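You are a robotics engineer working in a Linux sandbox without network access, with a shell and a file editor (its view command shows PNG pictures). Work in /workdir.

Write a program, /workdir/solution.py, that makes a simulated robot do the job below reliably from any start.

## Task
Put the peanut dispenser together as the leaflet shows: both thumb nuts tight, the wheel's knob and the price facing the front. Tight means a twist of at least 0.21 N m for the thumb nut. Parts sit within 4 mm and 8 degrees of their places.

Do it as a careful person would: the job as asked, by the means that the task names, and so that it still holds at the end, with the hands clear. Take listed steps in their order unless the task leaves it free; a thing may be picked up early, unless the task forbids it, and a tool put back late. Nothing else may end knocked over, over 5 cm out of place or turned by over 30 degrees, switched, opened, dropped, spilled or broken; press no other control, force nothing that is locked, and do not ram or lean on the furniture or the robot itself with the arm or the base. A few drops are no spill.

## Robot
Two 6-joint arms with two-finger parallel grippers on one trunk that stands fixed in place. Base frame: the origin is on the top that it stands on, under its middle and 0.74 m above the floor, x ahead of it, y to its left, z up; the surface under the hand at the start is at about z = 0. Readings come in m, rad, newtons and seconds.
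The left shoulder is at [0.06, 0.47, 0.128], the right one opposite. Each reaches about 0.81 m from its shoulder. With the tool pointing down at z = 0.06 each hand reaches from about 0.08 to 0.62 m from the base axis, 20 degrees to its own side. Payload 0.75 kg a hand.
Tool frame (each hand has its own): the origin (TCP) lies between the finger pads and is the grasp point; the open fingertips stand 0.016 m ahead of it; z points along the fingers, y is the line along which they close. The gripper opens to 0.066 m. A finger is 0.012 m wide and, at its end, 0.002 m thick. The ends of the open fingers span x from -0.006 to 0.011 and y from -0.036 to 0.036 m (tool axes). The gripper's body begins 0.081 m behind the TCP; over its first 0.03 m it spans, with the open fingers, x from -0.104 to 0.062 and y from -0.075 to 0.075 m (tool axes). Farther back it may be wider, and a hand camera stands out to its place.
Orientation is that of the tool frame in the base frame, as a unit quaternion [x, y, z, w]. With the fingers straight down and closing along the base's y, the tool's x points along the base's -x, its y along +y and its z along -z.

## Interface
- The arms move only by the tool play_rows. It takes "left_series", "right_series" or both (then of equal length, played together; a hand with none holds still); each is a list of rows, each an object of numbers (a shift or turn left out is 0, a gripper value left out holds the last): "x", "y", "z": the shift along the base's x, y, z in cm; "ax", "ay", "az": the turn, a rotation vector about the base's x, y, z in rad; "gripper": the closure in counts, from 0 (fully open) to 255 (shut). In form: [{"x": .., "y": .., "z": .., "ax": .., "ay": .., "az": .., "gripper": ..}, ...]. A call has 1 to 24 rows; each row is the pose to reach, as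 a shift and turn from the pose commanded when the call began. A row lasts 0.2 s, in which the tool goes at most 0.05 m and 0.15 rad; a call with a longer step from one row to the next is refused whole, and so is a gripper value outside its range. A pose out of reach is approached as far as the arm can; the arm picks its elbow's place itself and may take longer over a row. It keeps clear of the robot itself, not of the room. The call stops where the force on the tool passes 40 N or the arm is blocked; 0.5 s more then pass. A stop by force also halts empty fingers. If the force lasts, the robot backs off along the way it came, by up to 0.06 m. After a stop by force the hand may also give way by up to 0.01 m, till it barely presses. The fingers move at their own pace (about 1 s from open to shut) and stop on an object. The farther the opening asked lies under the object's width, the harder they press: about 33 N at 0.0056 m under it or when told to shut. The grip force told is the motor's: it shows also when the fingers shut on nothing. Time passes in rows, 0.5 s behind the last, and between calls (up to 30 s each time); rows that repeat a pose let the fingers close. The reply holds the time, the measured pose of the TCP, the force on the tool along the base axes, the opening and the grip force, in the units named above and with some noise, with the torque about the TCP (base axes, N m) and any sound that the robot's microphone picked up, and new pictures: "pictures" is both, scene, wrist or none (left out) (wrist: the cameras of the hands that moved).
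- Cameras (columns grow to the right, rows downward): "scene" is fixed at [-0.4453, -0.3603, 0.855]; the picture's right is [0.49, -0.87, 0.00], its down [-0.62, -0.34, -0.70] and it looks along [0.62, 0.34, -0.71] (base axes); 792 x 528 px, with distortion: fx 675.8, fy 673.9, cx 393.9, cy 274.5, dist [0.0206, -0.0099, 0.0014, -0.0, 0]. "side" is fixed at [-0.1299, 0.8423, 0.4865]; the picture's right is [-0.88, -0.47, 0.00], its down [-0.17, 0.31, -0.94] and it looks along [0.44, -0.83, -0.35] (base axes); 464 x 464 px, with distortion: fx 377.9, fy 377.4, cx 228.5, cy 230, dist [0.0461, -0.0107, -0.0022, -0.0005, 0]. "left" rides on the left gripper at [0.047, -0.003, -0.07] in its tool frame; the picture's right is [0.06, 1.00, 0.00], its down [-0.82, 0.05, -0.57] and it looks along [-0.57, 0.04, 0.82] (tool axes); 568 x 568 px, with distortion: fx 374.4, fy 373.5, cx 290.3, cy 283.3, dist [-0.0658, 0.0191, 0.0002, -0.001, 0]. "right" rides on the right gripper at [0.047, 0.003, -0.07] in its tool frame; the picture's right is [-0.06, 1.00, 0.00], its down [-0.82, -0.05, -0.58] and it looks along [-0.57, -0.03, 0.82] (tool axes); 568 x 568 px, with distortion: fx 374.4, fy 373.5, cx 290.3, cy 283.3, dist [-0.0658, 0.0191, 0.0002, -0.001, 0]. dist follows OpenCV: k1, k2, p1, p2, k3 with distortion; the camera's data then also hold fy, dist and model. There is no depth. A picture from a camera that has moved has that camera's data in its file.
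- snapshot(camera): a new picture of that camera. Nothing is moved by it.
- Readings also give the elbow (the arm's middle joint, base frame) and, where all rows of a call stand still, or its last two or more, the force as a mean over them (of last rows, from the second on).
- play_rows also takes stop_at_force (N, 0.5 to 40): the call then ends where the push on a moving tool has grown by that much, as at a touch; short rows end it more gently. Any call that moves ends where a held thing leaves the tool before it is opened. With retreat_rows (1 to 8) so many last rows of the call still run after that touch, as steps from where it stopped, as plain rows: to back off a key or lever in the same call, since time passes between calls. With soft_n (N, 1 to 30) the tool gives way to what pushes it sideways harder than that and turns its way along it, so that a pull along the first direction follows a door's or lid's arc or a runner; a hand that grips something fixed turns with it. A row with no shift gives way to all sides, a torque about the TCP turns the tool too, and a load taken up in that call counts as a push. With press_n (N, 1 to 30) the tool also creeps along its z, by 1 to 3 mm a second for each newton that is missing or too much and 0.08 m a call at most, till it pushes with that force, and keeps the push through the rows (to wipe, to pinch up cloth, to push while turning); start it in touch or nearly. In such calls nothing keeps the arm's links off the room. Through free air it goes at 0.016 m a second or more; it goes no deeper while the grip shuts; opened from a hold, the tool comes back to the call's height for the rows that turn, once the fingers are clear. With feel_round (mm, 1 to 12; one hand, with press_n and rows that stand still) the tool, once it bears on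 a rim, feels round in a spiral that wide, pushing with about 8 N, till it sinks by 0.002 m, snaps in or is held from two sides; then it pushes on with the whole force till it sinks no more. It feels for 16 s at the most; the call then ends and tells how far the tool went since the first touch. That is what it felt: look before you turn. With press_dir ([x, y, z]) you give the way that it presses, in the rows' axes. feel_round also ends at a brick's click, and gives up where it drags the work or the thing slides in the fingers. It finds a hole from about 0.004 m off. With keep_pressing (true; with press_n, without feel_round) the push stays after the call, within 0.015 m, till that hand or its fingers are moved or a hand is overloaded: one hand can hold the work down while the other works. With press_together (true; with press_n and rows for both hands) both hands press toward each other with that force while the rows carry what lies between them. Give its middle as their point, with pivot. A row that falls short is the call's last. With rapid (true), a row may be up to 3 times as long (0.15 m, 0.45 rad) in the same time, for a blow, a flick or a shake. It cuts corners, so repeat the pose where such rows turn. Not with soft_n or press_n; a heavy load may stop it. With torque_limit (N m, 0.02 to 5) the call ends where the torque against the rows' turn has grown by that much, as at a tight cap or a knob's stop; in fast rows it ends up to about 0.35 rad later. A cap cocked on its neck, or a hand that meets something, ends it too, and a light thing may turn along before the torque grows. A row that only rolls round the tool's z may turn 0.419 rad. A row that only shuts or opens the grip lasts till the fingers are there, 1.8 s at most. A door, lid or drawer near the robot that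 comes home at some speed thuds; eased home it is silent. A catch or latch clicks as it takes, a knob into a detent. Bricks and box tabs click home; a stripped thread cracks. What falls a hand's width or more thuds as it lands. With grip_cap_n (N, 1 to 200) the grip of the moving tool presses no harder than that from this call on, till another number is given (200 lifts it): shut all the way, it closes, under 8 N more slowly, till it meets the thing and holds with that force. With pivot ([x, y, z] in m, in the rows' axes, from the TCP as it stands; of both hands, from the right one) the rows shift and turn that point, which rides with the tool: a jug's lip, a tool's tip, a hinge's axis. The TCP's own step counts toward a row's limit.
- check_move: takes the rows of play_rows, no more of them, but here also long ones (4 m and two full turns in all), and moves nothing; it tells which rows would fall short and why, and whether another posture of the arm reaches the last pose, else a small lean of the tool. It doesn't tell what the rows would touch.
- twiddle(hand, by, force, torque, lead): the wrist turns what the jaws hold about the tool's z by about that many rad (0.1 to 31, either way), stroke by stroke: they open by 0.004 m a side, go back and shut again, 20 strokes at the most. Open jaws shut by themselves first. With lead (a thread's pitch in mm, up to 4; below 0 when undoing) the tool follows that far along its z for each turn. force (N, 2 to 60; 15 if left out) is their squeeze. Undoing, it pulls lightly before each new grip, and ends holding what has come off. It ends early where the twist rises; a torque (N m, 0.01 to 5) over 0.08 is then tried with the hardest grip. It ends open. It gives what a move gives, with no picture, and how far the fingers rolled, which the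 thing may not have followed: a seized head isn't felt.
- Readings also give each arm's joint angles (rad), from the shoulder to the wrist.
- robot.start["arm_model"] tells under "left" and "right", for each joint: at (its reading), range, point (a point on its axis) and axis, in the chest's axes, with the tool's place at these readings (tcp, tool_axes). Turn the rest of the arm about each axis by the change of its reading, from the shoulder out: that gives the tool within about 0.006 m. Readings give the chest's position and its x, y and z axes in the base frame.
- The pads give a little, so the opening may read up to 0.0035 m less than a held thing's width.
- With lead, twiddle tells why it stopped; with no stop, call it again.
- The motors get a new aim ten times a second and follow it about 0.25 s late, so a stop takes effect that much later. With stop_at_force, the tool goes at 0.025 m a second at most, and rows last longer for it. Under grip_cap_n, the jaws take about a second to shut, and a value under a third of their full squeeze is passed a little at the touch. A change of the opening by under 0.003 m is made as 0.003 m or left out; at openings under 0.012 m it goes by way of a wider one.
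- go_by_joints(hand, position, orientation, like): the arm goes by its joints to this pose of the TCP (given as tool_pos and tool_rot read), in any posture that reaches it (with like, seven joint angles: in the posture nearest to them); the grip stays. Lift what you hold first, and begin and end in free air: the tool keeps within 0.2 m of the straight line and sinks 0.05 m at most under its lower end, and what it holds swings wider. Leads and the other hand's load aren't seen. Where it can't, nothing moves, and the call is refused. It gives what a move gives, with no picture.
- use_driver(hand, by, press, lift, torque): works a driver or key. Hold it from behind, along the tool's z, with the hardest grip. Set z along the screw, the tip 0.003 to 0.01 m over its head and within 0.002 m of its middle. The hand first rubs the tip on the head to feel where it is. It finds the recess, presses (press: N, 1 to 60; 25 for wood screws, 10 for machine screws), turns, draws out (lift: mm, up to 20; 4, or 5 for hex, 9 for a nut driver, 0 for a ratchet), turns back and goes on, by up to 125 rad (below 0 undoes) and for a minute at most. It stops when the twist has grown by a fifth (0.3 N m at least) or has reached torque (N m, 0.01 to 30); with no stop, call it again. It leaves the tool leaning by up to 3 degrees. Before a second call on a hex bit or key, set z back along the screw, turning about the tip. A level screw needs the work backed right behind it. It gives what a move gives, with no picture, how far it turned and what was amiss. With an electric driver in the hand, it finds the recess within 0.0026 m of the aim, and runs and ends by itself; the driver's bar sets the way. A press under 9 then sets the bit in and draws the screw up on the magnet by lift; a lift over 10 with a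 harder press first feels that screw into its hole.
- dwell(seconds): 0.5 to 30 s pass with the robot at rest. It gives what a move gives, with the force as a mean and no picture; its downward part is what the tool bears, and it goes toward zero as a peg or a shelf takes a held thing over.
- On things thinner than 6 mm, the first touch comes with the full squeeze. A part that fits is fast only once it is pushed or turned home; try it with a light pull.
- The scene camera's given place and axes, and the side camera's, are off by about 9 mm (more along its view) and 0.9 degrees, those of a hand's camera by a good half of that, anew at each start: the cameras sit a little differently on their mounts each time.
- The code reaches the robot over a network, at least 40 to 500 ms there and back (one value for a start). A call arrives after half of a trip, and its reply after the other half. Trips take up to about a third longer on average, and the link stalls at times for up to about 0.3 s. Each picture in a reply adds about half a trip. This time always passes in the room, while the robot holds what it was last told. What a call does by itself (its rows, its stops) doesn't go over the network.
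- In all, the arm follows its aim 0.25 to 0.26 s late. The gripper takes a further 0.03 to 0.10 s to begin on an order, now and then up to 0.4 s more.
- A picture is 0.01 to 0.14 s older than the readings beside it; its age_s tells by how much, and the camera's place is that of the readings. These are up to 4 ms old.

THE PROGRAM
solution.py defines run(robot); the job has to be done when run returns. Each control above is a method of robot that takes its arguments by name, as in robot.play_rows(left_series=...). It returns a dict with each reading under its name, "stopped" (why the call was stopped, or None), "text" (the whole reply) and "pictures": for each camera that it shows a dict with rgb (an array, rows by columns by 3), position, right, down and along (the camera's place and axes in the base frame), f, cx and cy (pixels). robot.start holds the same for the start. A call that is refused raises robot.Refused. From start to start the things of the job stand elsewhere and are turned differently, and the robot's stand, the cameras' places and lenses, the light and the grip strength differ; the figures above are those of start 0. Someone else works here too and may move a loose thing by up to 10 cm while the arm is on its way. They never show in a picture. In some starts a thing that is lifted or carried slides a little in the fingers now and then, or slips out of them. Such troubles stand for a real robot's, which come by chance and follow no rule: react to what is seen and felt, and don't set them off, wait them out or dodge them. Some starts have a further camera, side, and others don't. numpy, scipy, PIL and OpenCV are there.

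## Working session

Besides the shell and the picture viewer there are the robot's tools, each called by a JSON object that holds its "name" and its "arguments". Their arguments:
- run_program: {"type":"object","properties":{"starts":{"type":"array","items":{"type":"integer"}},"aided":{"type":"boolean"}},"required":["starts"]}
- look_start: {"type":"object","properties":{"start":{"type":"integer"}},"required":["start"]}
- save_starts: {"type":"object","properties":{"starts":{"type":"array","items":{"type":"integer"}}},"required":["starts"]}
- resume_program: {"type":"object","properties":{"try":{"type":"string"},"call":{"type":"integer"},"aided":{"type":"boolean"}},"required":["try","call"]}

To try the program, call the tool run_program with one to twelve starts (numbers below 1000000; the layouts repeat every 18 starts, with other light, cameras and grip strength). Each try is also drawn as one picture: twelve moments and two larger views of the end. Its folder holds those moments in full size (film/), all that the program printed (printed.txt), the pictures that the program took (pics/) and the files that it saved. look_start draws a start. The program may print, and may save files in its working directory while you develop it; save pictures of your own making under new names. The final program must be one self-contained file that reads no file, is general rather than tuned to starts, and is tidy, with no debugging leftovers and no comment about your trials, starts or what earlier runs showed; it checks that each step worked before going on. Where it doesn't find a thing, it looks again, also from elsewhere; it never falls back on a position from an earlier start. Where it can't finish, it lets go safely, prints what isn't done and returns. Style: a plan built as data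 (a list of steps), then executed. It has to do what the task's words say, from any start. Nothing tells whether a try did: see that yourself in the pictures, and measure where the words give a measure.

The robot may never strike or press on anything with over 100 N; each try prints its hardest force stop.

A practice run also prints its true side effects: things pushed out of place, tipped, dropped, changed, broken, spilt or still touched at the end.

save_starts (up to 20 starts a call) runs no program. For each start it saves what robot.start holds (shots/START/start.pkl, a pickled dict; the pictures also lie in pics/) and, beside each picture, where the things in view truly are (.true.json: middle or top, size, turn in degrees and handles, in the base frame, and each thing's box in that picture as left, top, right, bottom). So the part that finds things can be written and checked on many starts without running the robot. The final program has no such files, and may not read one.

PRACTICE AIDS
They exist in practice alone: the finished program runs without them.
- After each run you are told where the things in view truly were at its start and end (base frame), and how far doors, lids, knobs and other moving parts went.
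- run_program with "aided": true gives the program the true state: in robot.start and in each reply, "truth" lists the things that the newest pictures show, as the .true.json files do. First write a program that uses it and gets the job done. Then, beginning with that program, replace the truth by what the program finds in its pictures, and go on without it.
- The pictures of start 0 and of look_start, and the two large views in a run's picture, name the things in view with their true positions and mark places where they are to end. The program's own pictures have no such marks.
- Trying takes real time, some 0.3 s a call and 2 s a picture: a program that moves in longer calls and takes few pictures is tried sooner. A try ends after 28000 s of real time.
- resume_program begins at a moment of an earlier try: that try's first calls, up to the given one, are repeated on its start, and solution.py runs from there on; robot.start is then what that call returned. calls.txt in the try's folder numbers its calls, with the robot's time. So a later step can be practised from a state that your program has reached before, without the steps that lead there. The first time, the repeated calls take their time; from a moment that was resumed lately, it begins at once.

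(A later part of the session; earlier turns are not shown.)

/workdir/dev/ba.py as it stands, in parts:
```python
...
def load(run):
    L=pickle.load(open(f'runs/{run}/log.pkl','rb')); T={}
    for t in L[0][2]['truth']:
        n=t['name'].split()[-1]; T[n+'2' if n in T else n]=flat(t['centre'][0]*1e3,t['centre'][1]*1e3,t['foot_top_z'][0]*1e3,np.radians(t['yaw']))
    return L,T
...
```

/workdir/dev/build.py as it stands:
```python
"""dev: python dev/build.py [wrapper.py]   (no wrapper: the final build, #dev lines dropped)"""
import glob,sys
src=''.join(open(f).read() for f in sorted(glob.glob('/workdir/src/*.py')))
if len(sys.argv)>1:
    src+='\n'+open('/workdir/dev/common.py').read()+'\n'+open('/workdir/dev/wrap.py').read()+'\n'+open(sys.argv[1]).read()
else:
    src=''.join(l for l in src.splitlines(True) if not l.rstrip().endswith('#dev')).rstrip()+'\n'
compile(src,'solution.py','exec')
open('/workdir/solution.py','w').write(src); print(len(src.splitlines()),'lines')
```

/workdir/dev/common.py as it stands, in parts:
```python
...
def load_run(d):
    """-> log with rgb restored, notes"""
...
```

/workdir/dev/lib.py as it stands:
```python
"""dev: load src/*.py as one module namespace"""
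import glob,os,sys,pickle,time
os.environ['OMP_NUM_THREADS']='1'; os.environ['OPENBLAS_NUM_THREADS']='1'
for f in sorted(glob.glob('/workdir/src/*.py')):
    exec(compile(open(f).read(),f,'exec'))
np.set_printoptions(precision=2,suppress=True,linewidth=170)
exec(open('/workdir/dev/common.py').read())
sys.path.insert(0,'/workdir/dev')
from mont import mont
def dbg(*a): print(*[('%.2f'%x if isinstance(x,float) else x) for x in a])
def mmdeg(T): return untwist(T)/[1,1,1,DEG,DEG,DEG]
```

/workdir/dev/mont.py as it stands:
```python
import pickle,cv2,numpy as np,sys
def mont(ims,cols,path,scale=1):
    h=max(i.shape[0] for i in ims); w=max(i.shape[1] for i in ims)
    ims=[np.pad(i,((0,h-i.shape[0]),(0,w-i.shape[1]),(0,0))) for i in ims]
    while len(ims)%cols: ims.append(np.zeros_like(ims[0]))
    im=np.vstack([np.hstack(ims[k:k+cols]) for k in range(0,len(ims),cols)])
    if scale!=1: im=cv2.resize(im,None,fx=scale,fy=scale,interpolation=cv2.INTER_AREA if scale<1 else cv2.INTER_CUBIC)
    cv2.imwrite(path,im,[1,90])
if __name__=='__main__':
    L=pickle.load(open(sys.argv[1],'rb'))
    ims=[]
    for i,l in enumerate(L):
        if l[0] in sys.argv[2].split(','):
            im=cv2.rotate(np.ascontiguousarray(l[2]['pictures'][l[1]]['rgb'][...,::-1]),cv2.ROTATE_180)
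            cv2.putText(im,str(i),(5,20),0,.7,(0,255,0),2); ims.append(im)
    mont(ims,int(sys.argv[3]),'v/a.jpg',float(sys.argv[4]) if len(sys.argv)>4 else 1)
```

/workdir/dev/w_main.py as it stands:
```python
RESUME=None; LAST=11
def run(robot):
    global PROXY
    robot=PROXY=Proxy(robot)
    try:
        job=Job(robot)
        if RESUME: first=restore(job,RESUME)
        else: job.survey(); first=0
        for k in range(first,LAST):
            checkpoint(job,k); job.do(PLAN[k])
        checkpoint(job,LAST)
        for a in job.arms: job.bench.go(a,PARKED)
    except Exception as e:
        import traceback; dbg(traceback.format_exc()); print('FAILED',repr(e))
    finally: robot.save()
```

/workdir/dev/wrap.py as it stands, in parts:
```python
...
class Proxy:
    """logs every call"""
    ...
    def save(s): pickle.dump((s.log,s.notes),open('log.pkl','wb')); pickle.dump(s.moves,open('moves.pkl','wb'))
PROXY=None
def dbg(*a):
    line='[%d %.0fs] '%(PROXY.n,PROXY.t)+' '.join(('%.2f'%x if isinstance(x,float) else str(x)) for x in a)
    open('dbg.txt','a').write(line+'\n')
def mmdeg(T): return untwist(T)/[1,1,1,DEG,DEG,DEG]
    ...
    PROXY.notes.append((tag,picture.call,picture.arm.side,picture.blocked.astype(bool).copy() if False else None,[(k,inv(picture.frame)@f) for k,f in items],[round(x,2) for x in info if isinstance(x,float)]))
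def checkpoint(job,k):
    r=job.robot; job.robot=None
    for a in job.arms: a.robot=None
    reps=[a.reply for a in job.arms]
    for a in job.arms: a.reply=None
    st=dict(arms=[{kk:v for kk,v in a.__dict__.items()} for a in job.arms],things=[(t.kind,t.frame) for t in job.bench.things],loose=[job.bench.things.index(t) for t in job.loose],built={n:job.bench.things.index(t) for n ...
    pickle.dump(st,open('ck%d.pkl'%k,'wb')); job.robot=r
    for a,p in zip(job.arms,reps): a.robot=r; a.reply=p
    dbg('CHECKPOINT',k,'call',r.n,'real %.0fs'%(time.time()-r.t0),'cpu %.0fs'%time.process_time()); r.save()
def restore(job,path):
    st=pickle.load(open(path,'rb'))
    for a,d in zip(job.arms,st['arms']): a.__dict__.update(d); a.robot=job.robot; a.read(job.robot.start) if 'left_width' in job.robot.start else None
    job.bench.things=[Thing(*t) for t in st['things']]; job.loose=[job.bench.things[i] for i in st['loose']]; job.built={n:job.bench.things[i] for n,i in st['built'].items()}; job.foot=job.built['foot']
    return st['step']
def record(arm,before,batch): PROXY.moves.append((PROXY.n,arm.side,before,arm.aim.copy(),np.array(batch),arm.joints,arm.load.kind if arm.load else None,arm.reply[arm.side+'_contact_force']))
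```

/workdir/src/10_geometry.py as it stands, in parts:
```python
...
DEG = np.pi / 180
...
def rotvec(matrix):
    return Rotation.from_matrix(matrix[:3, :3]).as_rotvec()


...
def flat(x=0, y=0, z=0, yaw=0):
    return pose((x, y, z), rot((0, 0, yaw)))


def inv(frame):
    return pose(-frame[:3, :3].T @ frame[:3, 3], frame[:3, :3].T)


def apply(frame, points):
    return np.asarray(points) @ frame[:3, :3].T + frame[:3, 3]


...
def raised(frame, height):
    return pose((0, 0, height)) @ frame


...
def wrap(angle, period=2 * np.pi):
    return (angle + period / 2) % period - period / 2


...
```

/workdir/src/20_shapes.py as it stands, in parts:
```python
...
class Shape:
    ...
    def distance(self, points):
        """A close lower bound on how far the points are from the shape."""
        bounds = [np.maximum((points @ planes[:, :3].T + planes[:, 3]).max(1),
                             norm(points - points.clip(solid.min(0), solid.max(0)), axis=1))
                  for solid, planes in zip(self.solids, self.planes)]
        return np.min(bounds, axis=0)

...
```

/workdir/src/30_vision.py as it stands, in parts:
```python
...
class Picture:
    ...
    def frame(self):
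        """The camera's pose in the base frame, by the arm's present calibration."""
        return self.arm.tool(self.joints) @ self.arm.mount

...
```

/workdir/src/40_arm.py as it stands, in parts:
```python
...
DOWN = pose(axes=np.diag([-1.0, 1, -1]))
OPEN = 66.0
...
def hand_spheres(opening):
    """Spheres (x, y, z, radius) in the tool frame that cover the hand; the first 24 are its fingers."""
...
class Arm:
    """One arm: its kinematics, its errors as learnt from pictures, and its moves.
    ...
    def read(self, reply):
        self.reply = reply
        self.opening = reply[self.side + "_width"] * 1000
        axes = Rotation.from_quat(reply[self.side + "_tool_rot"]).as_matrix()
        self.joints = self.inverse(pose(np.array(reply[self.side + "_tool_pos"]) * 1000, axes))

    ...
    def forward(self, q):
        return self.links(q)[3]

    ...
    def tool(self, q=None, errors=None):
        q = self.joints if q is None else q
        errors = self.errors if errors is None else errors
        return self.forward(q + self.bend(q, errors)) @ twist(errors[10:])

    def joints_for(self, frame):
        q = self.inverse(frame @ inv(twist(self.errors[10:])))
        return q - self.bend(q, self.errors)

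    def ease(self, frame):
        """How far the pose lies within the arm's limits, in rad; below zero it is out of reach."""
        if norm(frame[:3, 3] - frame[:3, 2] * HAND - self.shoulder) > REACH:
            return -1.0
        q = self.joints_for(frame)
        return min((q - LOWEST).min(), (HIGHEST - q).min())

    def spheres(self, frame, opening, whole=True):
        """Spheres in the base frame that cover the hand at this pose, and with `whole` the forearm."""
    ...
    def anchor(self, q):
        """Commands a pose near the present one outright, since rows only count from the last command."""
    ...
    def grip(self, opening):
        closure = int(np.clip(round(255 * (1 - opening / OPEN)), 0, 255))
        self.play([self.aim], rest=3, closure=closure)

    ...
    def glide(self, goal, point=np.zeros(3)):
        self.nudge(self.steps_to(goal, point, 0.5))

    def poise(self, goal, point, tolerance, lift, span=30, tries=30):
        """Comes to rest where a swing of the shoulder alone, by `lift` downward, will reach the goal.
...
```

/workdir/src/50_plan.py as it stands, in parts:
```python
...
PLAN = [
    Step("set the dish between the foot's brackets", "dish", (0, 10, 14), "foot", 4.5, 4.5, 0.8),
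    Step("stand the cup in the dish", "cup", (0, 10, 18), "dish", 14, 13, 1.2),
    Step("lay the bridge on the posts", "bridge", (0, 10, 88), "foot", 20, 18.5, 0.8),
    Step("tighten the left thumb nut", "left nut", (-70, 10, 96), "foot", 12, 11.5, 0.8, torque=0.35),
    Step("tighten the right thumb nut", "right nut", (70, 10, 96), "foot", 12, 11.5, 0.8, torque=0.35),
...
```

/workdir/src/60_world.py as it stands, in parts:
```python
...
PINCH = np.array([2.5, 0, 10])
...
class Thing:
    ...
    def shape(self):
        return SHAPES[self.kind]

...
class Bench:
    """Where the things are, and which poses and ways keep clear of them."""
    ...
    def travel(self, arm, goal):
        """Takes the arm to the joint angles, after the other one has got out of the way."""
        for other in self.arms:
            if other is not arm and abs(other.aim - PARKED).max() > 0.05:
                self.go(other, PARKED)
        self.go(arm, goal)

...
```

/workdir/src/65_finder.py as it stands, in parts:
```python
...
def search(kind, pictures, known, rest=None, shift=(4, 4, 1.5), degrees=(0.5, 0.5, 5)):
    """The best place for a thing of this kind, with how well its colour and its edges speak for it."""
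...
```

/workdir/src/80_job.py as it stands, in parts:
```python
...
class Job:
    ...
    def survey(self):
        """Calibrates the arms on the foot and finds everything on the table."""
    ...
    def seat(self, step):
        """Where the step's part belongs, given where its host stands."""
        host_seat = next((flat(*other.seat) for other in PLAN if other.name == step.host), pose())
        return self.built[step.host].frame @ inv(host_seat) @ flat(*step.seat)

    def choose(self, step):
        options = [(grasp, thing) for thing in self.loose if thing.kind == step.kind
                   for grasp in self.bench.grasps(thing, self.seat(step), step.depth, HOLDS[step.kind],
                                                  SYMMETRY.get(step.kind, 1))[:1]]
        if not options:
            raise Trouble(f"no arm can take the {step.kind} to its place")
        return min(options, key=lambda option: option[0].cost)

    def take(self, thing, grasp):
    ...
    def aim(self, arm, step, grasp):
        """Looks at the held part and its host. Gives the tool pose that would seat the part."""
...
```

View /workdir/v/a.jpg

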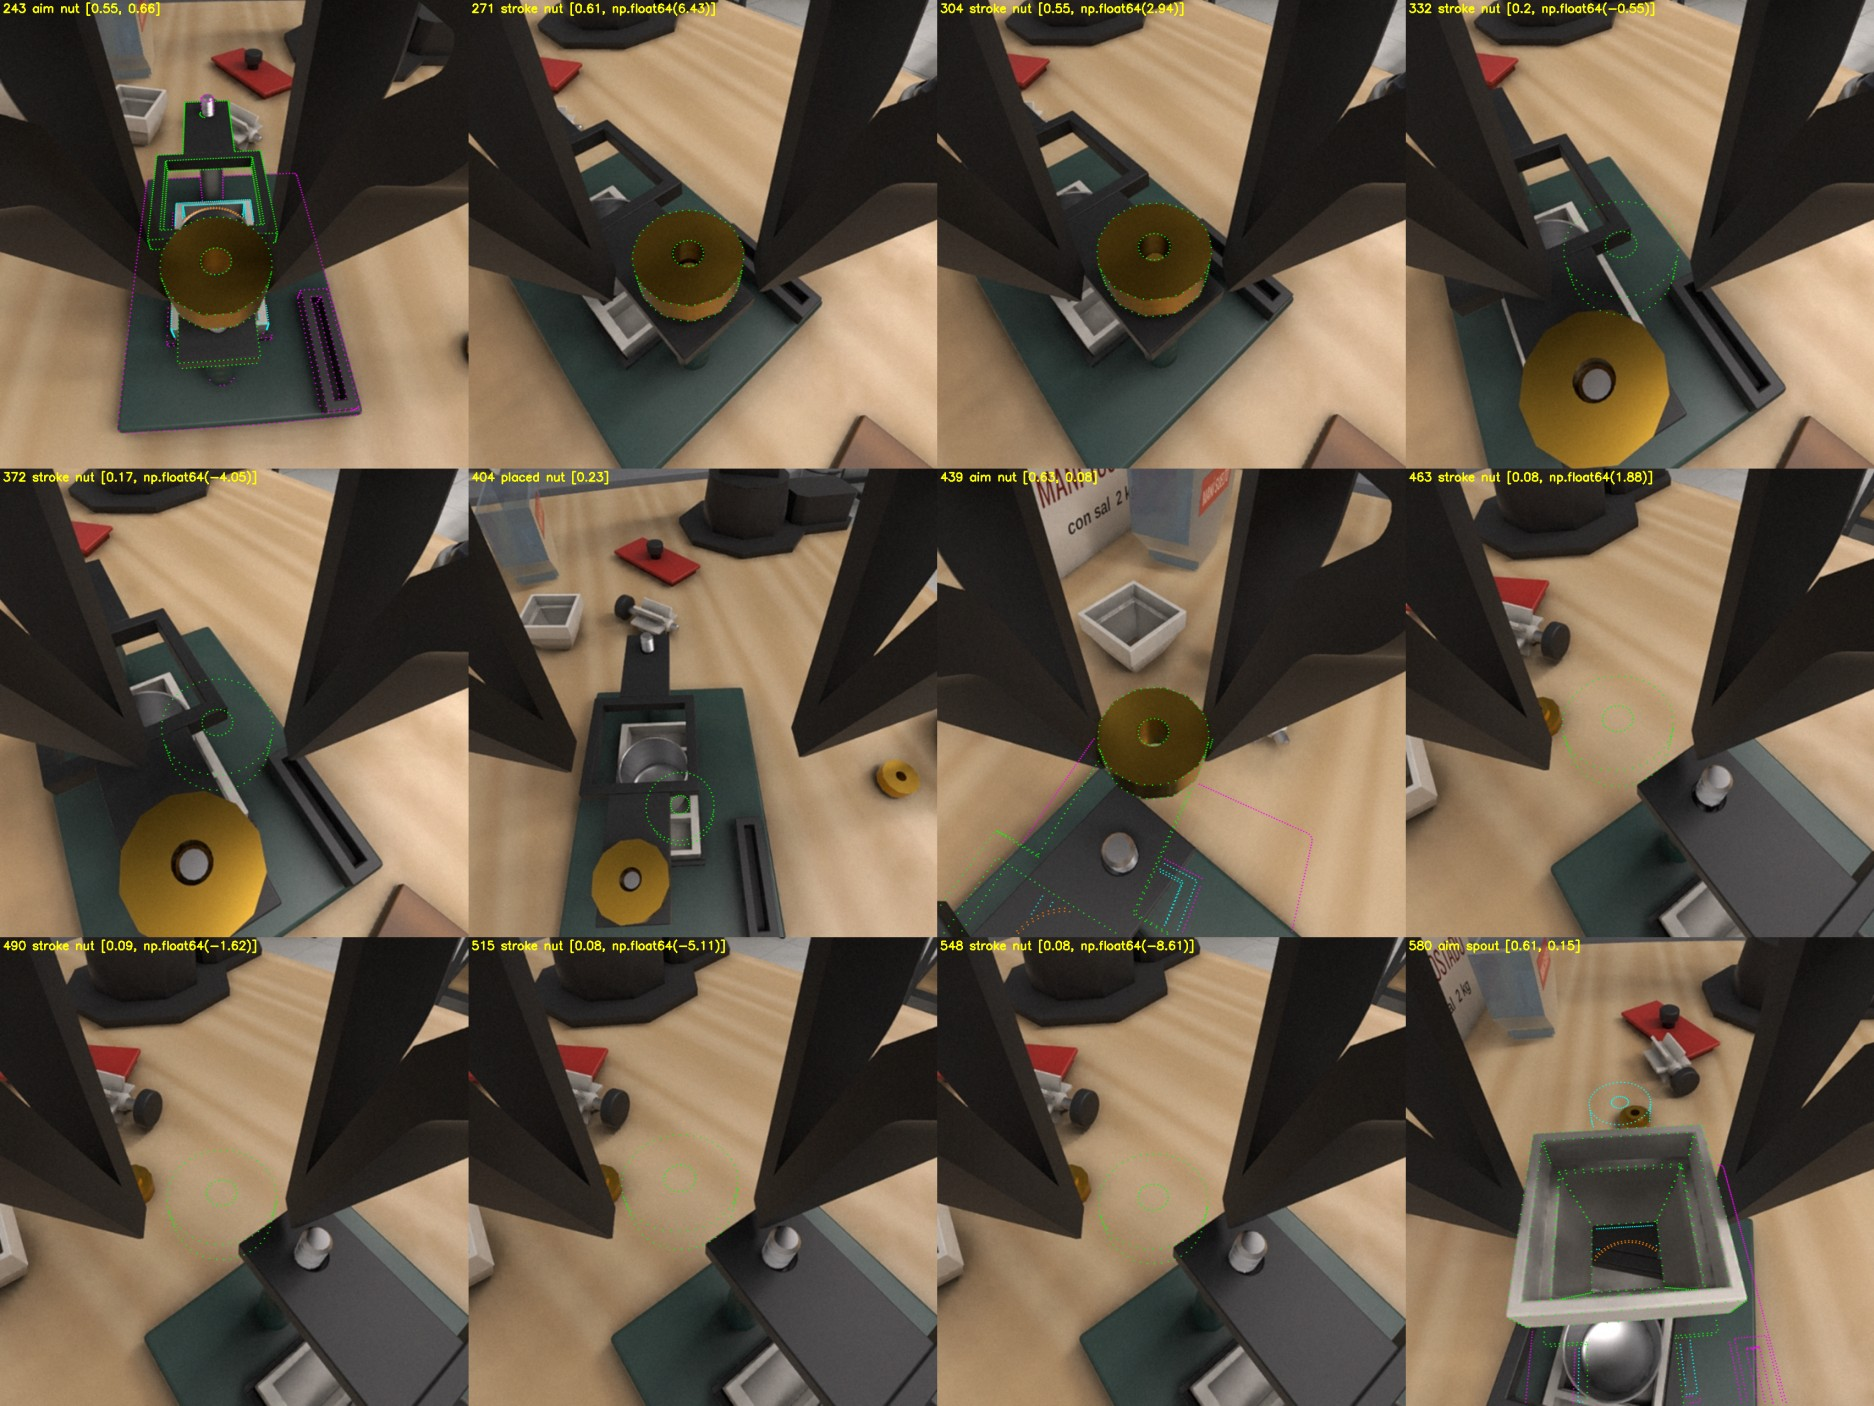

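View /workdir/runs/012_start3/film.png

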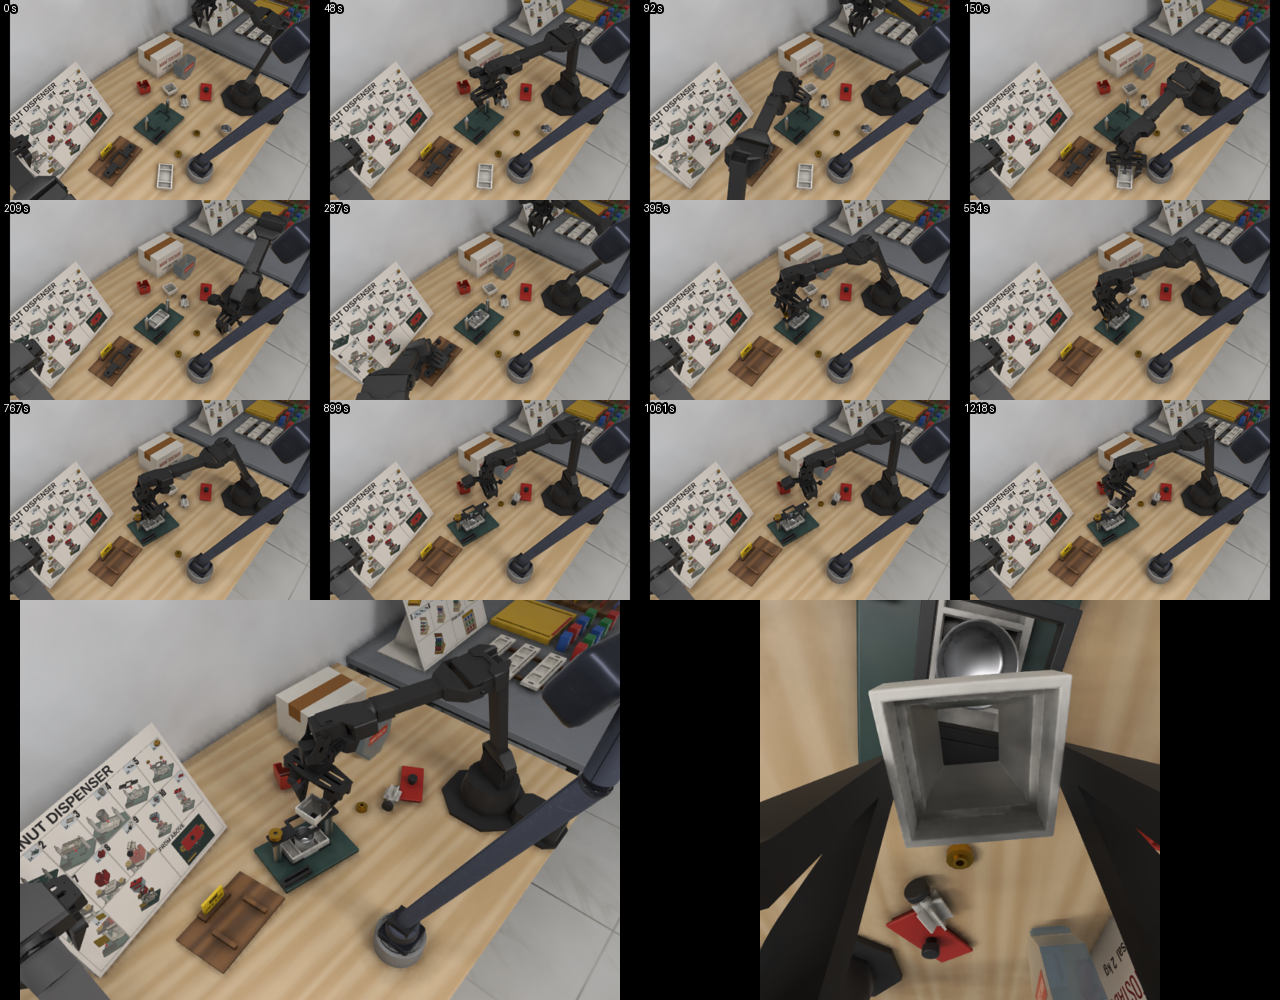

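```bash
cd /workdir && cat > dev/t12.py <<'E'
exec(open('/workdir/dev/lib.py').read())
log,notes=pickle.load(open('runs/012_start2/log.pkl','rb'))
n,name,kw,rep=log[-1]; print(rep['text'][:900])
class R: pass
log,notes=load_run('runs/012_start2'); robot=R(); robot.start=log[0][3]; arms=[Arm(robot,s) for s in('left','right')]
a=arms[1]; a.read(rep); print(a.joints, a.tool()[:3,3]-a.shoulder)
b=Bench(arms); sp=a.spheres(a.tool(),66)
th=b.things[2]; d=th.shape.distance(apply(inv(th.frame),sp[:,:3]))-sp[:,3]; i=d.argmin(); print(i,d[i],hand_spheres(66)[i] if i<45 else None)
print(robot.start['arm_model']['right'])
E
python dev/t12.py; grep -v -E "poise|candidate" runs/012_start8/dbg.txt | awk '/STEP dish/{f=1} f' | grep -v "lower" | cut -c1-140 | head -50
```

```text
time_s: 1269.3
left_tool_pos: [0.2713, 0.4699, 0.3127]
left_tool_rot: [0.002, 0.999, 0.001, 0.039]
left_contact_force: [-0.3, 0.5, -0.2]
left_ft_torque: [0.0, -0.01, -0.01]
left_width: 0.0659
left_grip_force: 0.0
left_joint angles: [0.002, -0.496, 0.0, 1.756, -0.002, 1.803, -0.003]
left_elbow: [-0.0301, 0.4699, 0.4201]
right_tool_pos: [0.1654, -0.3529, 0.0807]
right_tool_rot: [0.827, -0.561, 0.013, 0.011]
right_contact_force: [0.3, 0.4, 3.8]
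right_ft_torque: [-0.12, 0.21, -0.01]
right_width: 0.0659
right_grip_force: 0.1
right_joint angles: [0.873, -0.553, 0.0, 2.588, -0.031, 1.126, -1.063]
right_elbow: [-0.0089, -0.5521, 0.4139]
right hand out of reach, approached as far as the arm can: row 4 (row 4: the arm would meet the robot's body; short by 0.007 m and 0.0 rad)
right joints allow a turn about the tool's z of: [1.92, 0.0]
chest position: [-0.0002, -0.0001, 0.1278]
chest axes: [[1.0, 
[ 0.87 -0.55  2.59 -0.03  1.13 -1.06] [105.6 117.2 -47.1]
37 12.50623964779112 [ 13.  66. -96.  18.]
{'at': [-0.00192, -0.06615, 0.0, 1.73172, 0.00052, 1.49121, -0.00332], 'range': [[-3.05433, 3.05433], [-1.81514, 1.22173], [0.0, 0.0], [0.03491, 3.10669], [-3.05433, 3.05433], [-1.8326, 2.19911], [-3.05433, 3.05433]], 'point': [[0.06, -0.47, -0.048], [0.06, -0.47, 0.0], [0.06, -0.47, 0.0], [0.0996, -0.4701, 0.3033], [0.2987, -0.4705, 0.2844], [0.3982, -0.4707, 0.2749], [0.3966, -0.4706, 0.1702]], 'axis': [[0.0, 0.0, 1.0], [0.0019, 1.0, 0.0], [0.0, 0.0, 0.0], [0.0019, 1.0, 0.0], [0.9955, -0.0019, -0.0947], [0.002, 1.0, 0.0005], [-0.0153, 0.0005, -0.9999]], 'slides': [False, False, False, False, False, False, False], 'tcp': [0.3953, -0.4705, 0.0752], 'tool_axes': [[-0.9999, -0.0006, 0.0145], [-0.0006, 1.0, 0.0006], [-0.0145, 0.0005, -0.9999]]}
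[49 109s] STEP dish left tilt 10.00 0.73
[52 129s] take dish 0.88 [-0.5  -0.01 -0.49 -0.33  0.23  0.03]
[64 145s] gripped 57.00 24.20 [-0.76 -0.78  0.26  0.26  0.53 -0.09]
[69 157s] in hand [-0.07  0.09 -0.64  0.01  0.45 -0.1 ] [0.03 0.03 0.05 0.16 0.08 0.04]
[69 157s] group 0.81 290 [ 0.27 -0.08  0.59  0.02  0.32  0.02] [0.15 0.04 0.07]
[69 157s] aim dish 0.75 682 0.81
[75 164s] in hand [-0.    0.    0.    0.05  0.01  0.01] [0.03 0.03 0.05 0.16 0.08 0.04]
[75 164s] group 0.79 292 [ 0.56 -0.26  0.5  -0.11  0.16  0.13] [0.14 0.06 0.11]
[75 164s] aim dish 0.76 682 0.79
[93 186s] ATTEMPT dish 0 4.66
[98 191s] in hand [-0.01 -0.01 -0.02 -0.01 -0.15 -0.01] [0.03 0.03 0.05 0.16 0.08 0.04]
[98 191s] group 0.80 293 [ 0.43 -0.08  0.42 -0.08  0.23  0.05] [0.14 0.06 0.12]
[98 191s] aim dish 0.76 684 0.80
[103 198s] ATTEMPT dish 1 4.72
[106 200s] in hand [ 0.   -0.    0.    0.    0.24  0.01] [0.03 0.03 0.05 0.16 0.08 0.04]
[106 200s] group 0.78 299 [ 0.4   0.03  0.32 -0.16  0.21  0.14] [0.14 0.05 0.1 ]
[106 200s] aim dish 0.76 682 0.78
[140 243s] ATTEMPT dish 2 4.85
[143 246s] in hand [-0.    0.   -0.04  0.05 -0.07 -0.02] [0.03 0.03 0.05 0.16 0.08 0.04]
[143 246s] group 0.81 284 [ 0.51 -0.12  0.52 -0.06  0.24  0.09] [0.14 0.06 0.12]
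[143 246s] aim dish 0.76 682 0.81
[178 290s] ATTEMPT dish 3 3.81
[181 293s] in hand [ 0.99 -0.01  0.76  0.93  3.28 -0.26] [0.03 0.03 0.05 0.16 0.08 0.04]
[181 293s] group 0.79 304 [ 0.26  0.03  0.29 -0.02  0.26  0.11] [0.14 0.06 0.11]
[181 293s] aim dish 0.76 654 0.79
[195 312s] ATTEMPT dish 4 2.47
[197 313s] in hand [-0.09  0.02 -0.05 -0.19  3.31 -0.19] [0.03 0.03 0.05 0.16 0.07 0.04]
[197 313s] group 0.81 294 [ 0.55 -0.36  0.4  -0.06  0.26  0.09] [0.15 0.06 0.11]
[197 313s] aim dish 0.76 642 0.81
[207 326s] ATTEMPT dish 5 4.69
[207 326s] Traceback (most recent call last):
  File "solution.py", line 1475, in run
    checkpoint(job,k); job.do(PLAN[k])
                       ~~~~~~^^^^^^^^^
  File "solution.py", line 1366, in do
    self.insert(step, grasp)
    ~~~~~~~~~~~^^^^^^^^^^^^^
  File "solution.py", line 1314, in insert
    raise Trouble(f"the {step.kind} does not go in")
<run_path>.Trouble: the dish does not go in
```

```bash
cd /workdir && cat > dev/w_feel.py <<'E'
RESUME='/workdir/runs/012_start8/ck0.pkl'
def probe_body(robot,arm):
    out=[]; start=arm.forward(arm.aim)
    for z in (0,30,70):
      for roll in range(-150,151,50):
        frames=[flat(*(arm.shoulder[:2]+(r,0)),z,roll*DEG)@DOWN for r in [260]+list(range(240,109,-10))]
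        rows=[dict(zip(("x","y","z","ax","ay","az"),np.r_[(f-start)[:3,3]/10,rotvec(f@inv(start))].tolist())) for f in frames]
        rep=robot.r.check_move(**{arm.side+'_series':rows}); out.append((z,roll,frames,rep['text']))
    pickle.dump(out,open('body.pkl','wb'))
def rel(job,arm,step,grasp):
    goal=job.aim(arm,step,grasp); p=arm.load.frame
    return goal,mmdeg(inv(goal@p)@arm.tool()@p)
def run(robot):
    global PROXY
    robot=PROXY=Proxy(robot)
    try:
        job=Job(robot); restore(job,RESUME)
        probe_body(robot,job.arms[1])
        for k in (0,2,3):
            step=PLAN[k]; grasp,thing=job.choose(step); job.take(thing,grasp); arm=grasp.arm
            job.bench.travel(arm, arm.joints_for(raised(grasp.goal @ inv(arm.load.frame), step.depth + 25)))
            goal=job.aim(arm,step,grasp)
            for off in [(2,0),(-2,0),(0,2),(-1.7,-1.7)]:
                point=arm.load.frame[:3,3]
                arm.poise(raised(goal,step.depth+2),point,0.8,4,50,tries=8); goal=job.aim(arm,step,grasp); point=arm.load.frame[:3,3]
                g=goal@arm.load.frame@flat(*off)@inv(arm.load.frame)
                arm.poise(raised(g,step.snug-0.5),point,0.6,3,50,tries=8)
                dbg('EXP',step.name,off,'before',rel(job,arm,step,grasp)[1])
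                rep=robot.play_rows(**{arm.side+'_series':[{'x':0}]*3},press_n=4,feel_round=4,press_dir=[0,0,-1]); arm.read(rep)
                dbg('EXP text',rep['stopped'],[l for l in rep['text'].splitlines() if not l.startswith(('left_','right_','chest','time')) ],rep[arm.side+'_contact_force'])
                arm.aim=arm.joints+arm.bias
                dbg('EXP after',rel(job,arm,step,grasp)[1])
                if off[1]>=0:
                    for h in (4,step.depth+6): arm.glide(raised(goal,h),point)
                    arm.anchor(arm.joints+arm.bias)
            arm.grip(grasp.parting); arm.load=None; thing=Thing(step.kind,job.seat(step)); job.bench.things.append(thing); job.built[step.name]=thing
            here=arm.tool()
            for h in (10,25,65): arm.glide(raised(here,h),PINCH)
            arm.anchor(arm.joints); arm.grip(OPEN)
    except Exception as e:
        import traceback; dbg(traceback.format_exc()); print('FAILED',repr(e))
    finally: robot.save()
E
python dev/build.py dev/w_feel.py; grep CHECKPOINT runs/012_start8/dbg.txt
```

```text
1507 lines
[49 109s] CHECKPOINT 0 call 49 real 111s cpu 20s
```

{"name": "resume_program", "arguments": {"try": "012_start8", "call": 49}}

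```text
start 8: the program ran to its end; ended at 110 s after 0 calls; force stops 0; side effects: none; picture: runs/013_start8/film.png
truly, at the start (base frame, m): catch dish middle [0.117, 0.192, 0.009], turned 79.0 degrees; measuring cup middle [0.358, 0.137, 0.02], turned 169.0 degrees; dispenser bridge middle [0.218, 0.198, 0.022], turned -90.0 degrees; price plate middle [0.288, 0.198, 0.03], turned -90.0 degrees; dispenser spout middle [0.42, -0.029, 0.021], turned 127.0 degrees; wheel housing middle [0.141, -0.224, 0.025], turned 49.0 degrees; paddle wheel middle [0.283, -0.18, 0.017], turned -85.0 degrees; clear hopper middle [0.394, -0.258, 0.054], turned -98.0 degrees; hopper lid middle [0.271, -0.412, 0.017], turned -158.0 degrees; thumb nut middle [0.109, 0.001, 0.008], turned -108.0 degrees; thumb nut middle [0.166, -0.122, 0.008], turned -165.0 degrees; dispenser foot middle [0.28, -0.03, 0.054], turned -90.0 degrees; drying board middle [0.241, 0.198, 0.009], turned -90.0 degrees; peanut case middle [0.555, -0.36, 0.065], turned -95.0 degrees; dispenser leaflet middle [0.579, 0.24, 0.133], turned -91.0 degrees
truly, at the end (base frame, m): catch dish middle [0.117, 0.192, 0.009], turned 79.0 degrees; measuring cup middle [0.358, 0.137, 0.02], turned 169.0 degrees; dispenser bridge middle [0.218, 0.198, 0.022], turned -90.0 degrees; price plate middle [0.288, 0.198, 0.03], turned -90.0 degrees; dispenser spout middle [0.42, -0.029, 0.021], turned 127.0 degrees; wheel housing middle [0.141, -0.224, 0.025], turned 49.0 degrees; paddle wheel middle [0.283, -0.18, 0.017], turned -85.0 degrees; clear hopper middle [0.394, -0.258, 0.054], turned -98.0 degrees; hopper lid middle [0.271, -0.412, 0.017], turned -158.0 degrees; thumb nut middle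 [0.109, 0.001, 0.008], turned -108.0 degrees; thumb nut middle [0.166, -0.122, 0.008], turned -165.0 degrees; dispenser foot middle [0.28, -0.03, 0.054], turned -90.0 degrees; drying board middle [0.241, 0.198, 0.009], turned -90.0 degrees; peanut case middle [0.555, -0.36, 0.065], turned -95.0 degrees; dispenser leaflet middle [0.579, 0.24, 0.133], turned -91.0 degrees
FAILED KeyError('right')
```

```bash
cd /workdir && python - <<'E'
s=open('dev/wrap.py').read()
a=s.index('def checkpoint'); b=s.index('def record')
s=s[:a]+'''def checkpoint(job,k):
    r=job.robot; job.robot=None
    for a in job.arms: a.robot=None
    reps=[a.reply for a in job.arms]
    for a in job.arms: a.reply={kk:v for kk,v in a.reply.items() if kk!='pictures'}
    st=dict(arms=[{kk:v for kk,v in a.__dict__.items()} for a in job.arms],things=[(t.kind,t.frame) for t in job.bench.things],loose=[job.bench.things.index(t) for t in job.loose],built={n:job.bench.things.index(t) for n,t in job.built.items()},step=k)
    pickle.dump(st,open('ck%d.pkl'%k,'wb')); job.robot=r
    for a,p in zip(job.arms,reps): a.robot=r; a.reply=p
    dbg('CHECKPOINT',k,'call',r.n,'real %.0fs'%(time.time()-r.t0),'cpu %.0fs'%time.process_time()); r.save()
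def restore(robot,path):
    st=pickle.load(open(path,'rb'))
    global Arm
    real=Arm; Arm=lambda robot,side: object.__new__(real)
    init=Bench.__init__; Bench.__init__=lambda s,arms: setattr(s,'arms',arms)
    job=Job(robot); Arm=real; Bench.__init__=init
    for a,d in zip(job.arms,st['arms']): a.__dict__.update(d); a.robot=robot
    job.bench.things=[Thing(*t) for t in st['things']]; job.loose=[job.bench.things[i] for i in st['loose']]; job.built={n:job.bench.things[i] for n,i in st['built'].items()}; job.foot=job.built['foot']
    return job,st['step']
'''+s[b:]
open('dev/wrap.py','w').write(s)
s=open('dev/w_feel.py').read().replace("job=Job(robot); restore(job,RESUME)","job,_=restore(robot,RESUME)"); open('dev/w_feel.py','w').write(s)
s=open('dev/w_main.py').read().replace("""        job=Job(robot)
        if RESUME: first=restore(job,RESUME)
        else: job.survey(); first=0""","""        if RESUME: job,first=restore(robot,RESUME)
        else: job=Job(robot); job.survey(); first=0"""); open('dev/w_main.py','w').write(s)
E
python dev/build.py dev/w_feel.py
```

```text
1511 lines
```

{"name": "resume_program", "arguments": {"try": "012_start8", "call": 49}}

```text
start 8: the program ran to its end; ended at 589 s after 284 calls; force stops 0; side effects: none; picture: runs/014_start8/film.png
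truly, at the start (base frame, m): catch dish middle [0.117, 0.192, 0.009], turned 79.0 degrees; measuring cup middle [0.358, 0.137, 0.02], turned 169.0 degrees; dispenser bridge middle [0.218, 0.198, 0.022], turned -90.0 degrees; price plate middle [0.288, 0.198, 0.03], turned -90.0 degrees; dispenser spout middle [0.42, -0.029, 0.021], turned 127.0 degrees; wheel housing middle [0.141, -0.224, 0.025], turned 49.0 degrees; paddle wheel middle [0.283, -0.18, 0.017], turned -85.0 degrees; clear hopper middle [0.394, -0.258, 0.054], turned -98.0 degrees; hopper lid middle [0.271, -0.412, 0.017], turned -158.0 degrees; thumb nut middle [0.109, 0.001, 0.008], turned -108.0 degrees; thumb nut middle [0.166, -0.122, 0.008], turned -165.0 degrees; dispenser foot middle [0.28, -0.03, 0.054], turned -90.0 degrees; drying board middle [0.241, 0.198, 0.009], turned -90.0 degrees; peanut case middle [0.555, -0.36, 0.065], turned -95.0 degrees; dispenser leaflet middle [0.579, 0.24, 0.133], turned -91.0 degrees
truly, at the end (base frame, m): catch dish middle [0.29, -0.034, 0.026], turned 90.0 degrees; measuring cup middle [0.358, 0.137, 0.02], turned 169.0 degrees; dispenser bridge middle [0.29, -0.026, 0.092], turned -90.0 degrees; price plate middle [0.288, 0.198, 0.03], turned -90.0 degrees; dispenser spout middle [0.42, -0.029, 0.021], turned 127.0 degrees; wheel housing middle [0.141, -0.224, 0.025], turned 49.0 degrees; paddle wheel middle [0.283, -0.18, 0.017], turned -85.0 degrees; clear hopper middle [0.394, -0.258, 0.054], turned -98.0 degrees; hopper lid middle [0.271, -0.412, 0.017], turned -158.0 degrees; thumb nut middle [0.291, 0.045, 0.111], turned 158.0 degrees; thumb nut middle [0.166, -0.122, 0.008], turned -165.0 degrees; dispenser foot middle [0.281, -0.025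, 0.054], turned -90.0 degrees; drying board middle [0.241, 0.198, 0.009], turned -90.0 degrees; dispenser leaflet middle [0.579, 0.24, 0.133], turned -91.0 degrees; peanut case middle [0.555, -0.36, 0.065], turned -95.0 degrees
```

```bash
cd /workdir && grep -E "EXP|Trace|Error" runs/014_start8/dbg.txt | cut -c1-330; python - <<'E'
import pickle
o=pickle.load(open('/workdir/runs/014_start8/body.pkl','rb'))
print(o[0][3][:700]); print(o[3][3][:400])
E
```

```text
[37 166s] EXP dish (2, 0) before [ 1.58  0.34  7.93 -0.66  0.41  0.23]
[38 180s] EXP text stopped in row 3 (left hand): it sank and bears again, or is held from two sides; the commanded pose is now the measured one ["left joints allow a turn about the tool's z of: [5.76, -0.349]", 'the left tool went since the first touch: [-0.0014, 0.0036, -0.0035]', 'stopped in row 3 (left hand): it sank and bear
[39 180s] EXP after [ 0.97  0.38 -0.34 -1.1  -0.05  0.36]
[54 196s] EXP dish (-2, 0) before [-2.93 -0.74  8.06 -0.05  0.59 -0.15]
[55 214s] EXP text None ["left joints allow a turn about the tool's z of: [5.585, -0.349]", 'the left tool went since the first touch: [-0.0032, 0.0059, -0.0048]'] [4.2, -9.7, 5.8]
[56 214s] EXP after [ 0.64  0.68 -0.46 -0.56  0.06 -0.07]
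[66 224s] EXP dish (0, 2) before [-0.18  1.51  5.98  0.26  0.44  0.6 ]
[67 242s] EXP text None ["left joints allow a turn about the tool's z of: [5.585, -0.349]", 'the left tool went since the first touch: [0.0009, 0.0021, -0.0056]'] [-10.0, 17.6, 11.2]
[68 242s] EXP after [-0.29 -0.47 -0.63 -0.09  0.09 -0.33]
[77 251s] EXP dish (-1.7, -1.7) before [-2.48 -1.81  6.5  -0.06  0.03  0.24]
[78 269s] EXP text None ["left joints allow a turn about the tool's z of: [5.76, -0.175]", 'the left tool went since the first touch: [-0.003, -0.004, -0.0011]'] [1.7, 0.0, 4.3]
[79 269s] EXP after [-10.66  -1.5    3.8   -0.9    1.6    2.46]
[113 314s] EXP bridge (2, 0) before [ 3.32 -0.3  20.19 -0.15  0.33  0.08]
[114 320s] EXP text stopped in row 3 (left hand): it sank and bears again, or is held from two sides; the commanded pose is now the measured one ["left joints allow a turn about the tool's z of: [5.76, -0.349]", 'the left tool went since the first touch: [0.0006, -0.0012, -0.0078]', 'stopped in row 3 (left hand): it sank and bea
[115 320s] EXP after [-0.79 -0.05  0.34 -2.25 -0.15  0.13]
[124 329s] EXP bridge (-2, 0) before [-1.5   0.13 19.89 -0.11  0.4  -0.22]
[125 340s] EXP text stopped in row 3 (left hand): it sank and bears again, or is held from two sides; the commanded pose is now the measured one ["left joints allow a turn about the tool's z of: [5.585, -0.349]", 'the left tool went since the first touch: [0.0026, 0.004, -0.0162]', 'stopped in row 3 (left hand): it sank and bear
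[126 340s] EXP after [ 2.19 -1.44  4.03 -1.23 -3.38 -0.37]
[143 359s] EXP bridge (0, 2) before [-3.32  2.22 22.8  -0.58  0.49 -0.14]
[144 378s] EXP text None ["left joints allow a turn about the tool's z of: [5.585, -0.349]", 'the left tool went since the first touch: [-0.005, 0.0019, -0.0011]'] [-4.6, 6.8, 11.6]
[145 378s] EXP after [-3.97  5.43 18.84 -1.43 -0.25 -0.34]
[161 396s] EXP bridge (-1.7, -1.7) before [ 0.34 -2.7  20.2  -0.08  0.06  0.12]
[162 407s] EXP text stopped in row 3 (left hand): it sank and bears again, or is held from two sides; the commanded pose is now the measured one ["left joints allow a turn about the tool's z of: [5.585, -0.349]", 'the left tool went since the first touch: [-0.0027, 0.0058, -0.0127]', 'stopped in row 3 (left hand): it sank and be
[163 407s] EXP after [ 1.04  0.12  7.32 -2.22 -0.14 -0.12]
[202 462s] EXP left nut (2, 0) before [ 2.18 -1.03 15.57  1.14 -0.45  0.53]
[203 474s] EXP text stopped in row 3 (left hand): it sank and bears again, or is held from two sides; the commanded pose is now the measured one ["left joints allow a turn about the tool's z of: [2.618, -3.491]", 'the left tool went since the first touch: [-0.0004, 0.0033, -0.0046]', 'stopped in row 3 (left hand): it sank and be
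[204 474s] EXP after [-0.14  0.86  6.76  1.01 -1.5   0.41]
[214 485s] EXP left nut (-2, 0) before [-0.95  3.77 13.9   0.14 -0.76 -0.75]
[215 502s] EXP text stopped in row 3 (left hand): it sank and bears again, or is held from two sides; the commanded pose is now the measured one ["left joints allow a turn about the tool's z of: [2.618, -3.491]", 'the left tool went since the first touch: [-0.0033, 0.0, -0.0046]', 'stopped in row 3 (left hand): it sank and bears
[216 502s] EXP after [-1.72 -3.8   7.3   1.4  -0.88  1.33]
[237 527s] EXP left nut (0, 2) before [ 0.45  1.94 14.35  0.49 -0.02  0.5 ]
[238 544s] EXP text None ["left joints allow a turn about the tool's z of: [2.443, -3.491]", 'the left tool went since the first touch: [-0.0012, 0.0036, -0.0046]'] [3.7, -9.3, 9.3]
[239 544s] EXP after [-2.73  0.84  7.47  0.37 -1.77 -0.36]
[255 562s] EXP left nut (-1.7, -1.7) before [-2.3  -2.25 13.03  0.51  0.1   0.24]
[256 580s] EXP text None ["left joints allow a turn about the tool's z of: [2.443, -3.491]", 'the left tool went since the first touch: [0.0031, 0.0005, -0.0046]'] [-8.4, 12.7, 6.3]
[257 580s] EXP after [-2.3   1.01  8.25  0.89 -1.25 -0.08]
right hand would fall short: row 11, 12, 13, 14, 15 (row 11: the arm would meet the robot's body; short by 0.013 m and 0.0 rad; no clear posture reaches the last pose from here)
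right hand would fall short: row 10, 11, 12, 13, 14, 15 (row 10: the arm would meet the robot's body; short by 0.011 m and 0.0 rad; no clear posture reaches the last pose from here)
```

```bash
cd /workdir && grep -B9 "ATTEMPT" runs/012_start8/dbg.txt | grep -E "lower|ATT" | cut -c1-130 | awk '{print}' | head -50; python - <<'E'
import pickle,re
exec(open('/workdir/dev/lib.py').read())
o=pickle.load(open('/workdir/runs/014_start8/body.pkl','rb'))
class R: pass
log,notes=load_run('runs/012_start2'); robot=R(); robot.start=log[0][3]; arms=[Arm(robot,s) for s in('left','right')]; a=arms[1]; b=Bench(arms); th=b.things[2]
for z,roll,frames,text in o:
    m=re.search(r'row (\d+): ([^;]*);',text)
    if not m: print(z,roll,'ok'); continue
    k=int(m.group(1))-1
    g=[]
    for f in frames[k-1:k+1]:
        sp=a.spheres(f,66); d=th.shape.distance(apply(inv(th.frame),sp[:,:3]))-sp[:,3]; g.append((round(d.min(),1),int(d.argmin())))
    print(z,roll,round(frames[k][0,3]-60),m.group(2)[-12:],g,round(a.ease(frames[k]),2))
E
```

```text
[88 180s]       lower 6.56 [-0.51  1.06] [0.   6.34 0.   0.   0.   0.  ] [-4.6, 7.4, 1.0]
[89 181s]       lower 6.68 [-1.22  1.61] [0.   6.34 0.   0.   0.   0.  ] [-0.5, -0.8, 2.3]
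[90 182s]       lower 5.16 [-1.52  1.26] [0.   9.33 0.   0.   0.   0.  ] [-2.8, 4.0, 4.5]
[91 184s]       lower 5.05 [-1.48  1.24] [0.   6.33 0.   0.   0.   0.  ] [-6.0, 10.3, 2.8]
[92 185s]       lower 4.93 [-1.91  1.91] [0.   9.33 0.   0.   0.   0.  ] [-5.9, 10.1, 3.7]
[93 186s]       lower 4.96 [-2.23  2.27] [ 0.   12.32  0.    0.    0.    0.  ] [-6.6, 11.5, 7.0]
[93 186s] ATTEMPT dish 0 4.66
[99 193s]       lower 7.10 [-0.22  0.8 ] [0.   6.34 0.   0.   0.   0.  ] [-5.4, 12.9, -1.3]
[100 194s]       lower 5.41 [-0.44  1.2 ] [0.   6.34 0.   0.   0.   0.  ] [-4.7, 11.6, 1.4]
[101 195s]       lower 5.41 [-0.47  2.13] [0.   6.34 0.   0.   0.   0.  ] [-5.2, 9.6, 1.5]
[102 196s]       lower 4.94 [-1.    3.09] [0.   9.33 0.   0.   0.   0.  ] [-3.6, 5.8, 6.1]
[103 198s]       lower 5.02 [-0.87  2.63] [ 0.   12.32  0.    0.    0.    0.  ] [-1.7, 4.4, 10.5]
[103 198s] ATTEMPT dish 1 4.72
[137 240s]       lower 5.45 [-1.46  1.99] [0.   6.32 0.   0.   0.   0.  ] [-4.0, 8.6, 1.7]
[138 241s]       lower 5.35 [-1.46  2.19] [0.   6.33 0.   0.   0.   0.  ] [-3.4, 7.0, 5.7]
[139 242s]       lower 5.25 [-1.76  2.7 ] [0.   9.32 0.   0.   0.   0.  ] [-5.8, 11.9, 4.2]
[140 243s]       lower 5.15 [-2.17  3.71] [ 0.   12.32  0.    0.    0.    0.  ] [-6.9, 12.7, 8.4]
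[140 243s] ATTEMPT dish 2 4.85
[174 285s]       lower 5.49 [-1.08  2.18] [0.   6.33 0.   0.   0.   0.  ] [-6.8, 13.9, 8.9]
[175 287s]       lower 4.12 [-1.15  2.93] [0.   6.33 0.   0.   0.   0.  ] [-5.4, 9.7, 15.9]
[176 288s]       lower 4.10 [-1.19  3.09] [0.   6.32 0.   0.   0.   0.  ] [-7.3, 12.9, 16.1]
[177 289s]       lower 4.20 [-1.19  3.19] [0.   9.32 0.   0.   0.   0.  ] [-3.2, 5.6, 18.0]
[178 290s]       lower 4.11 [-1.32  3.62] [ 0.   12.31  0.    0.    0.    0.  ] [0.9, 1.0, 23.5]
[178 290s] ATTEMPT dish 3 3.81
[188 303s]       lower 6.13 [0.35 2.19] [0.   6.34 0.   0.   0.   0.  ] [-2.6, 5.2, 1.7]
[189 304s]       lower 4.92 [0.01 2.46] [0.   6.33 0.   0.   0.   0.  ] [-4.3, 11.3, 0.0]
[190 305s]       lower 5.09 [0.03 2.31] [0.   6.33 0.   0.   0.   0.  ] [-3.2, 8.7, 3.7]
[191 306s]       lower 4.90 [-0.6   3.24] [0.   9.33 0.   0.   0.   0.  ] [0.4, 0.3, 6.5]
[192 308s]       lower 3.30 [-0.48  3.11] [ 0.   12.32  0.    0.    0.    0.  ] [-1.3, 2.4, 7.6]
[193 309s]       lower 2.78 [-0.42  3.06] [0.   5.95 0.   0.   0.   0.  ] [-2.6, 5.2, 3.9]
[194 310s]       lower 2.79 [-0.55  3.49] [0.   8.02 0.   0.   0.   0.  ] [-3.1, 6.7, 7.3]
[195 312s]       lower 2.77 [-0.47  3.36] [ 0.   11.03  0.    0.    0.    0.  ] [-0.9, 1.2, 10.8]
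[195 312s] ATTEMPT dish 4 2.47
[204 322s]       lower 5.28 [ 0.57 -0.99] [0.   6.35 0.   0.   0.   0.  ] [-2.6, 4.1, 2.1]
[205 323s]       lower 5.07 [ 0.7  -1.31] [0.   6.37 0.   0.   0.   0.  ] [1.9, -3.1, 5.7]
[206 324s]       lower 5.09 [ 0.73 -0.98] [0.   9.37 0.   0.   0.   0.  ] [3.4, -7.1, 9.7]
[207 326s]       lower 4.99 [ 0.62 -0.98] [ 0.   12.37  0.    0.    0.    0.  ] [-3.8, 6.8, 5.1]
[207 326s] ATTEMPT dish 5 4.69
0 -150 150 robot's body [(np.float64(-2.9), 40), (np.float64(-12.2), 40)] 0.07
0 -100 180 robot's body [(np.float64(27.9), 8), (np.float64(18.2), 8)] 0.16
0 -50 170 robot's body [(np.float64(21.9), 9), (np.float64(12.0), 9)] 0.13
0 0 160 robot's body [(np.float64(36.0), 38), (np.float64(26.0), 38)] 0.1
0 50 170 robot's body [(np.float64(22.0), 21), (np.float64(12.0), 21)] 0.13
0 100 180 robot's body [(np.float64(27.9), 20), (np.float64(18.2), 20)] 0.16
0 150 160 robot's body [(np.float64(6.4), 41), (np.float64(-2.8), 41)] 0.1
30 -150 150 robot's body [(np.float64(-2.9), 40), (np.float64(-12.2), 40)] 0.12
30 -100 170 robot's body [(np.float64(28.7), 24), (np.float64(18.7), 24)] 0.18
30 -50 170 robot's body [(np.float64(34.2), 7), (np.float64(25.7), 7)] 0.18
30 0 130 robot's body [(np.float64(6.0), 38), (np.float64(-4.0), 38)] 0.06
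30 50 160 robot's body [(np.float64(25.7), 19), (np.float64(18.1), 17)] 0.15
30 100 160 robot's body [(np.float64(18.7), 30), (np.float64(8.7), 30)] 0.15
30 150 160 robot's body [(np.float64(6.4), 41), (np.float64(-2.8), 41)] 0.15
70 -150 140 robot's body [(np.float64(10.0), 40), (np.float64(9.0), 40)] 0.18
70 -100 150 robot's body [(np.float64(9.4), 24), (np.float64(-0.2), 24)] 0.21
70 -50 150 robot's body [(np.float64(22.3), 31), (np.float64(13.1), 31)] 0.21
70 0 120 robot's body [(np.float64(-4.0), 38), (np.float64(-14.0), 38)] 0.13
70 50 150 robot's body [(np.float64(22.4), 37), (np.float64(13.2), 37)] 0.21
70 100 150 robot's body [(np.float64(9.4), 30), (np.float64(-0.2), 30)] 0.21
70 150 140 robot's body [(np.float64(10.0), 41), (np.float64(9.0), 41)] 0.18
```

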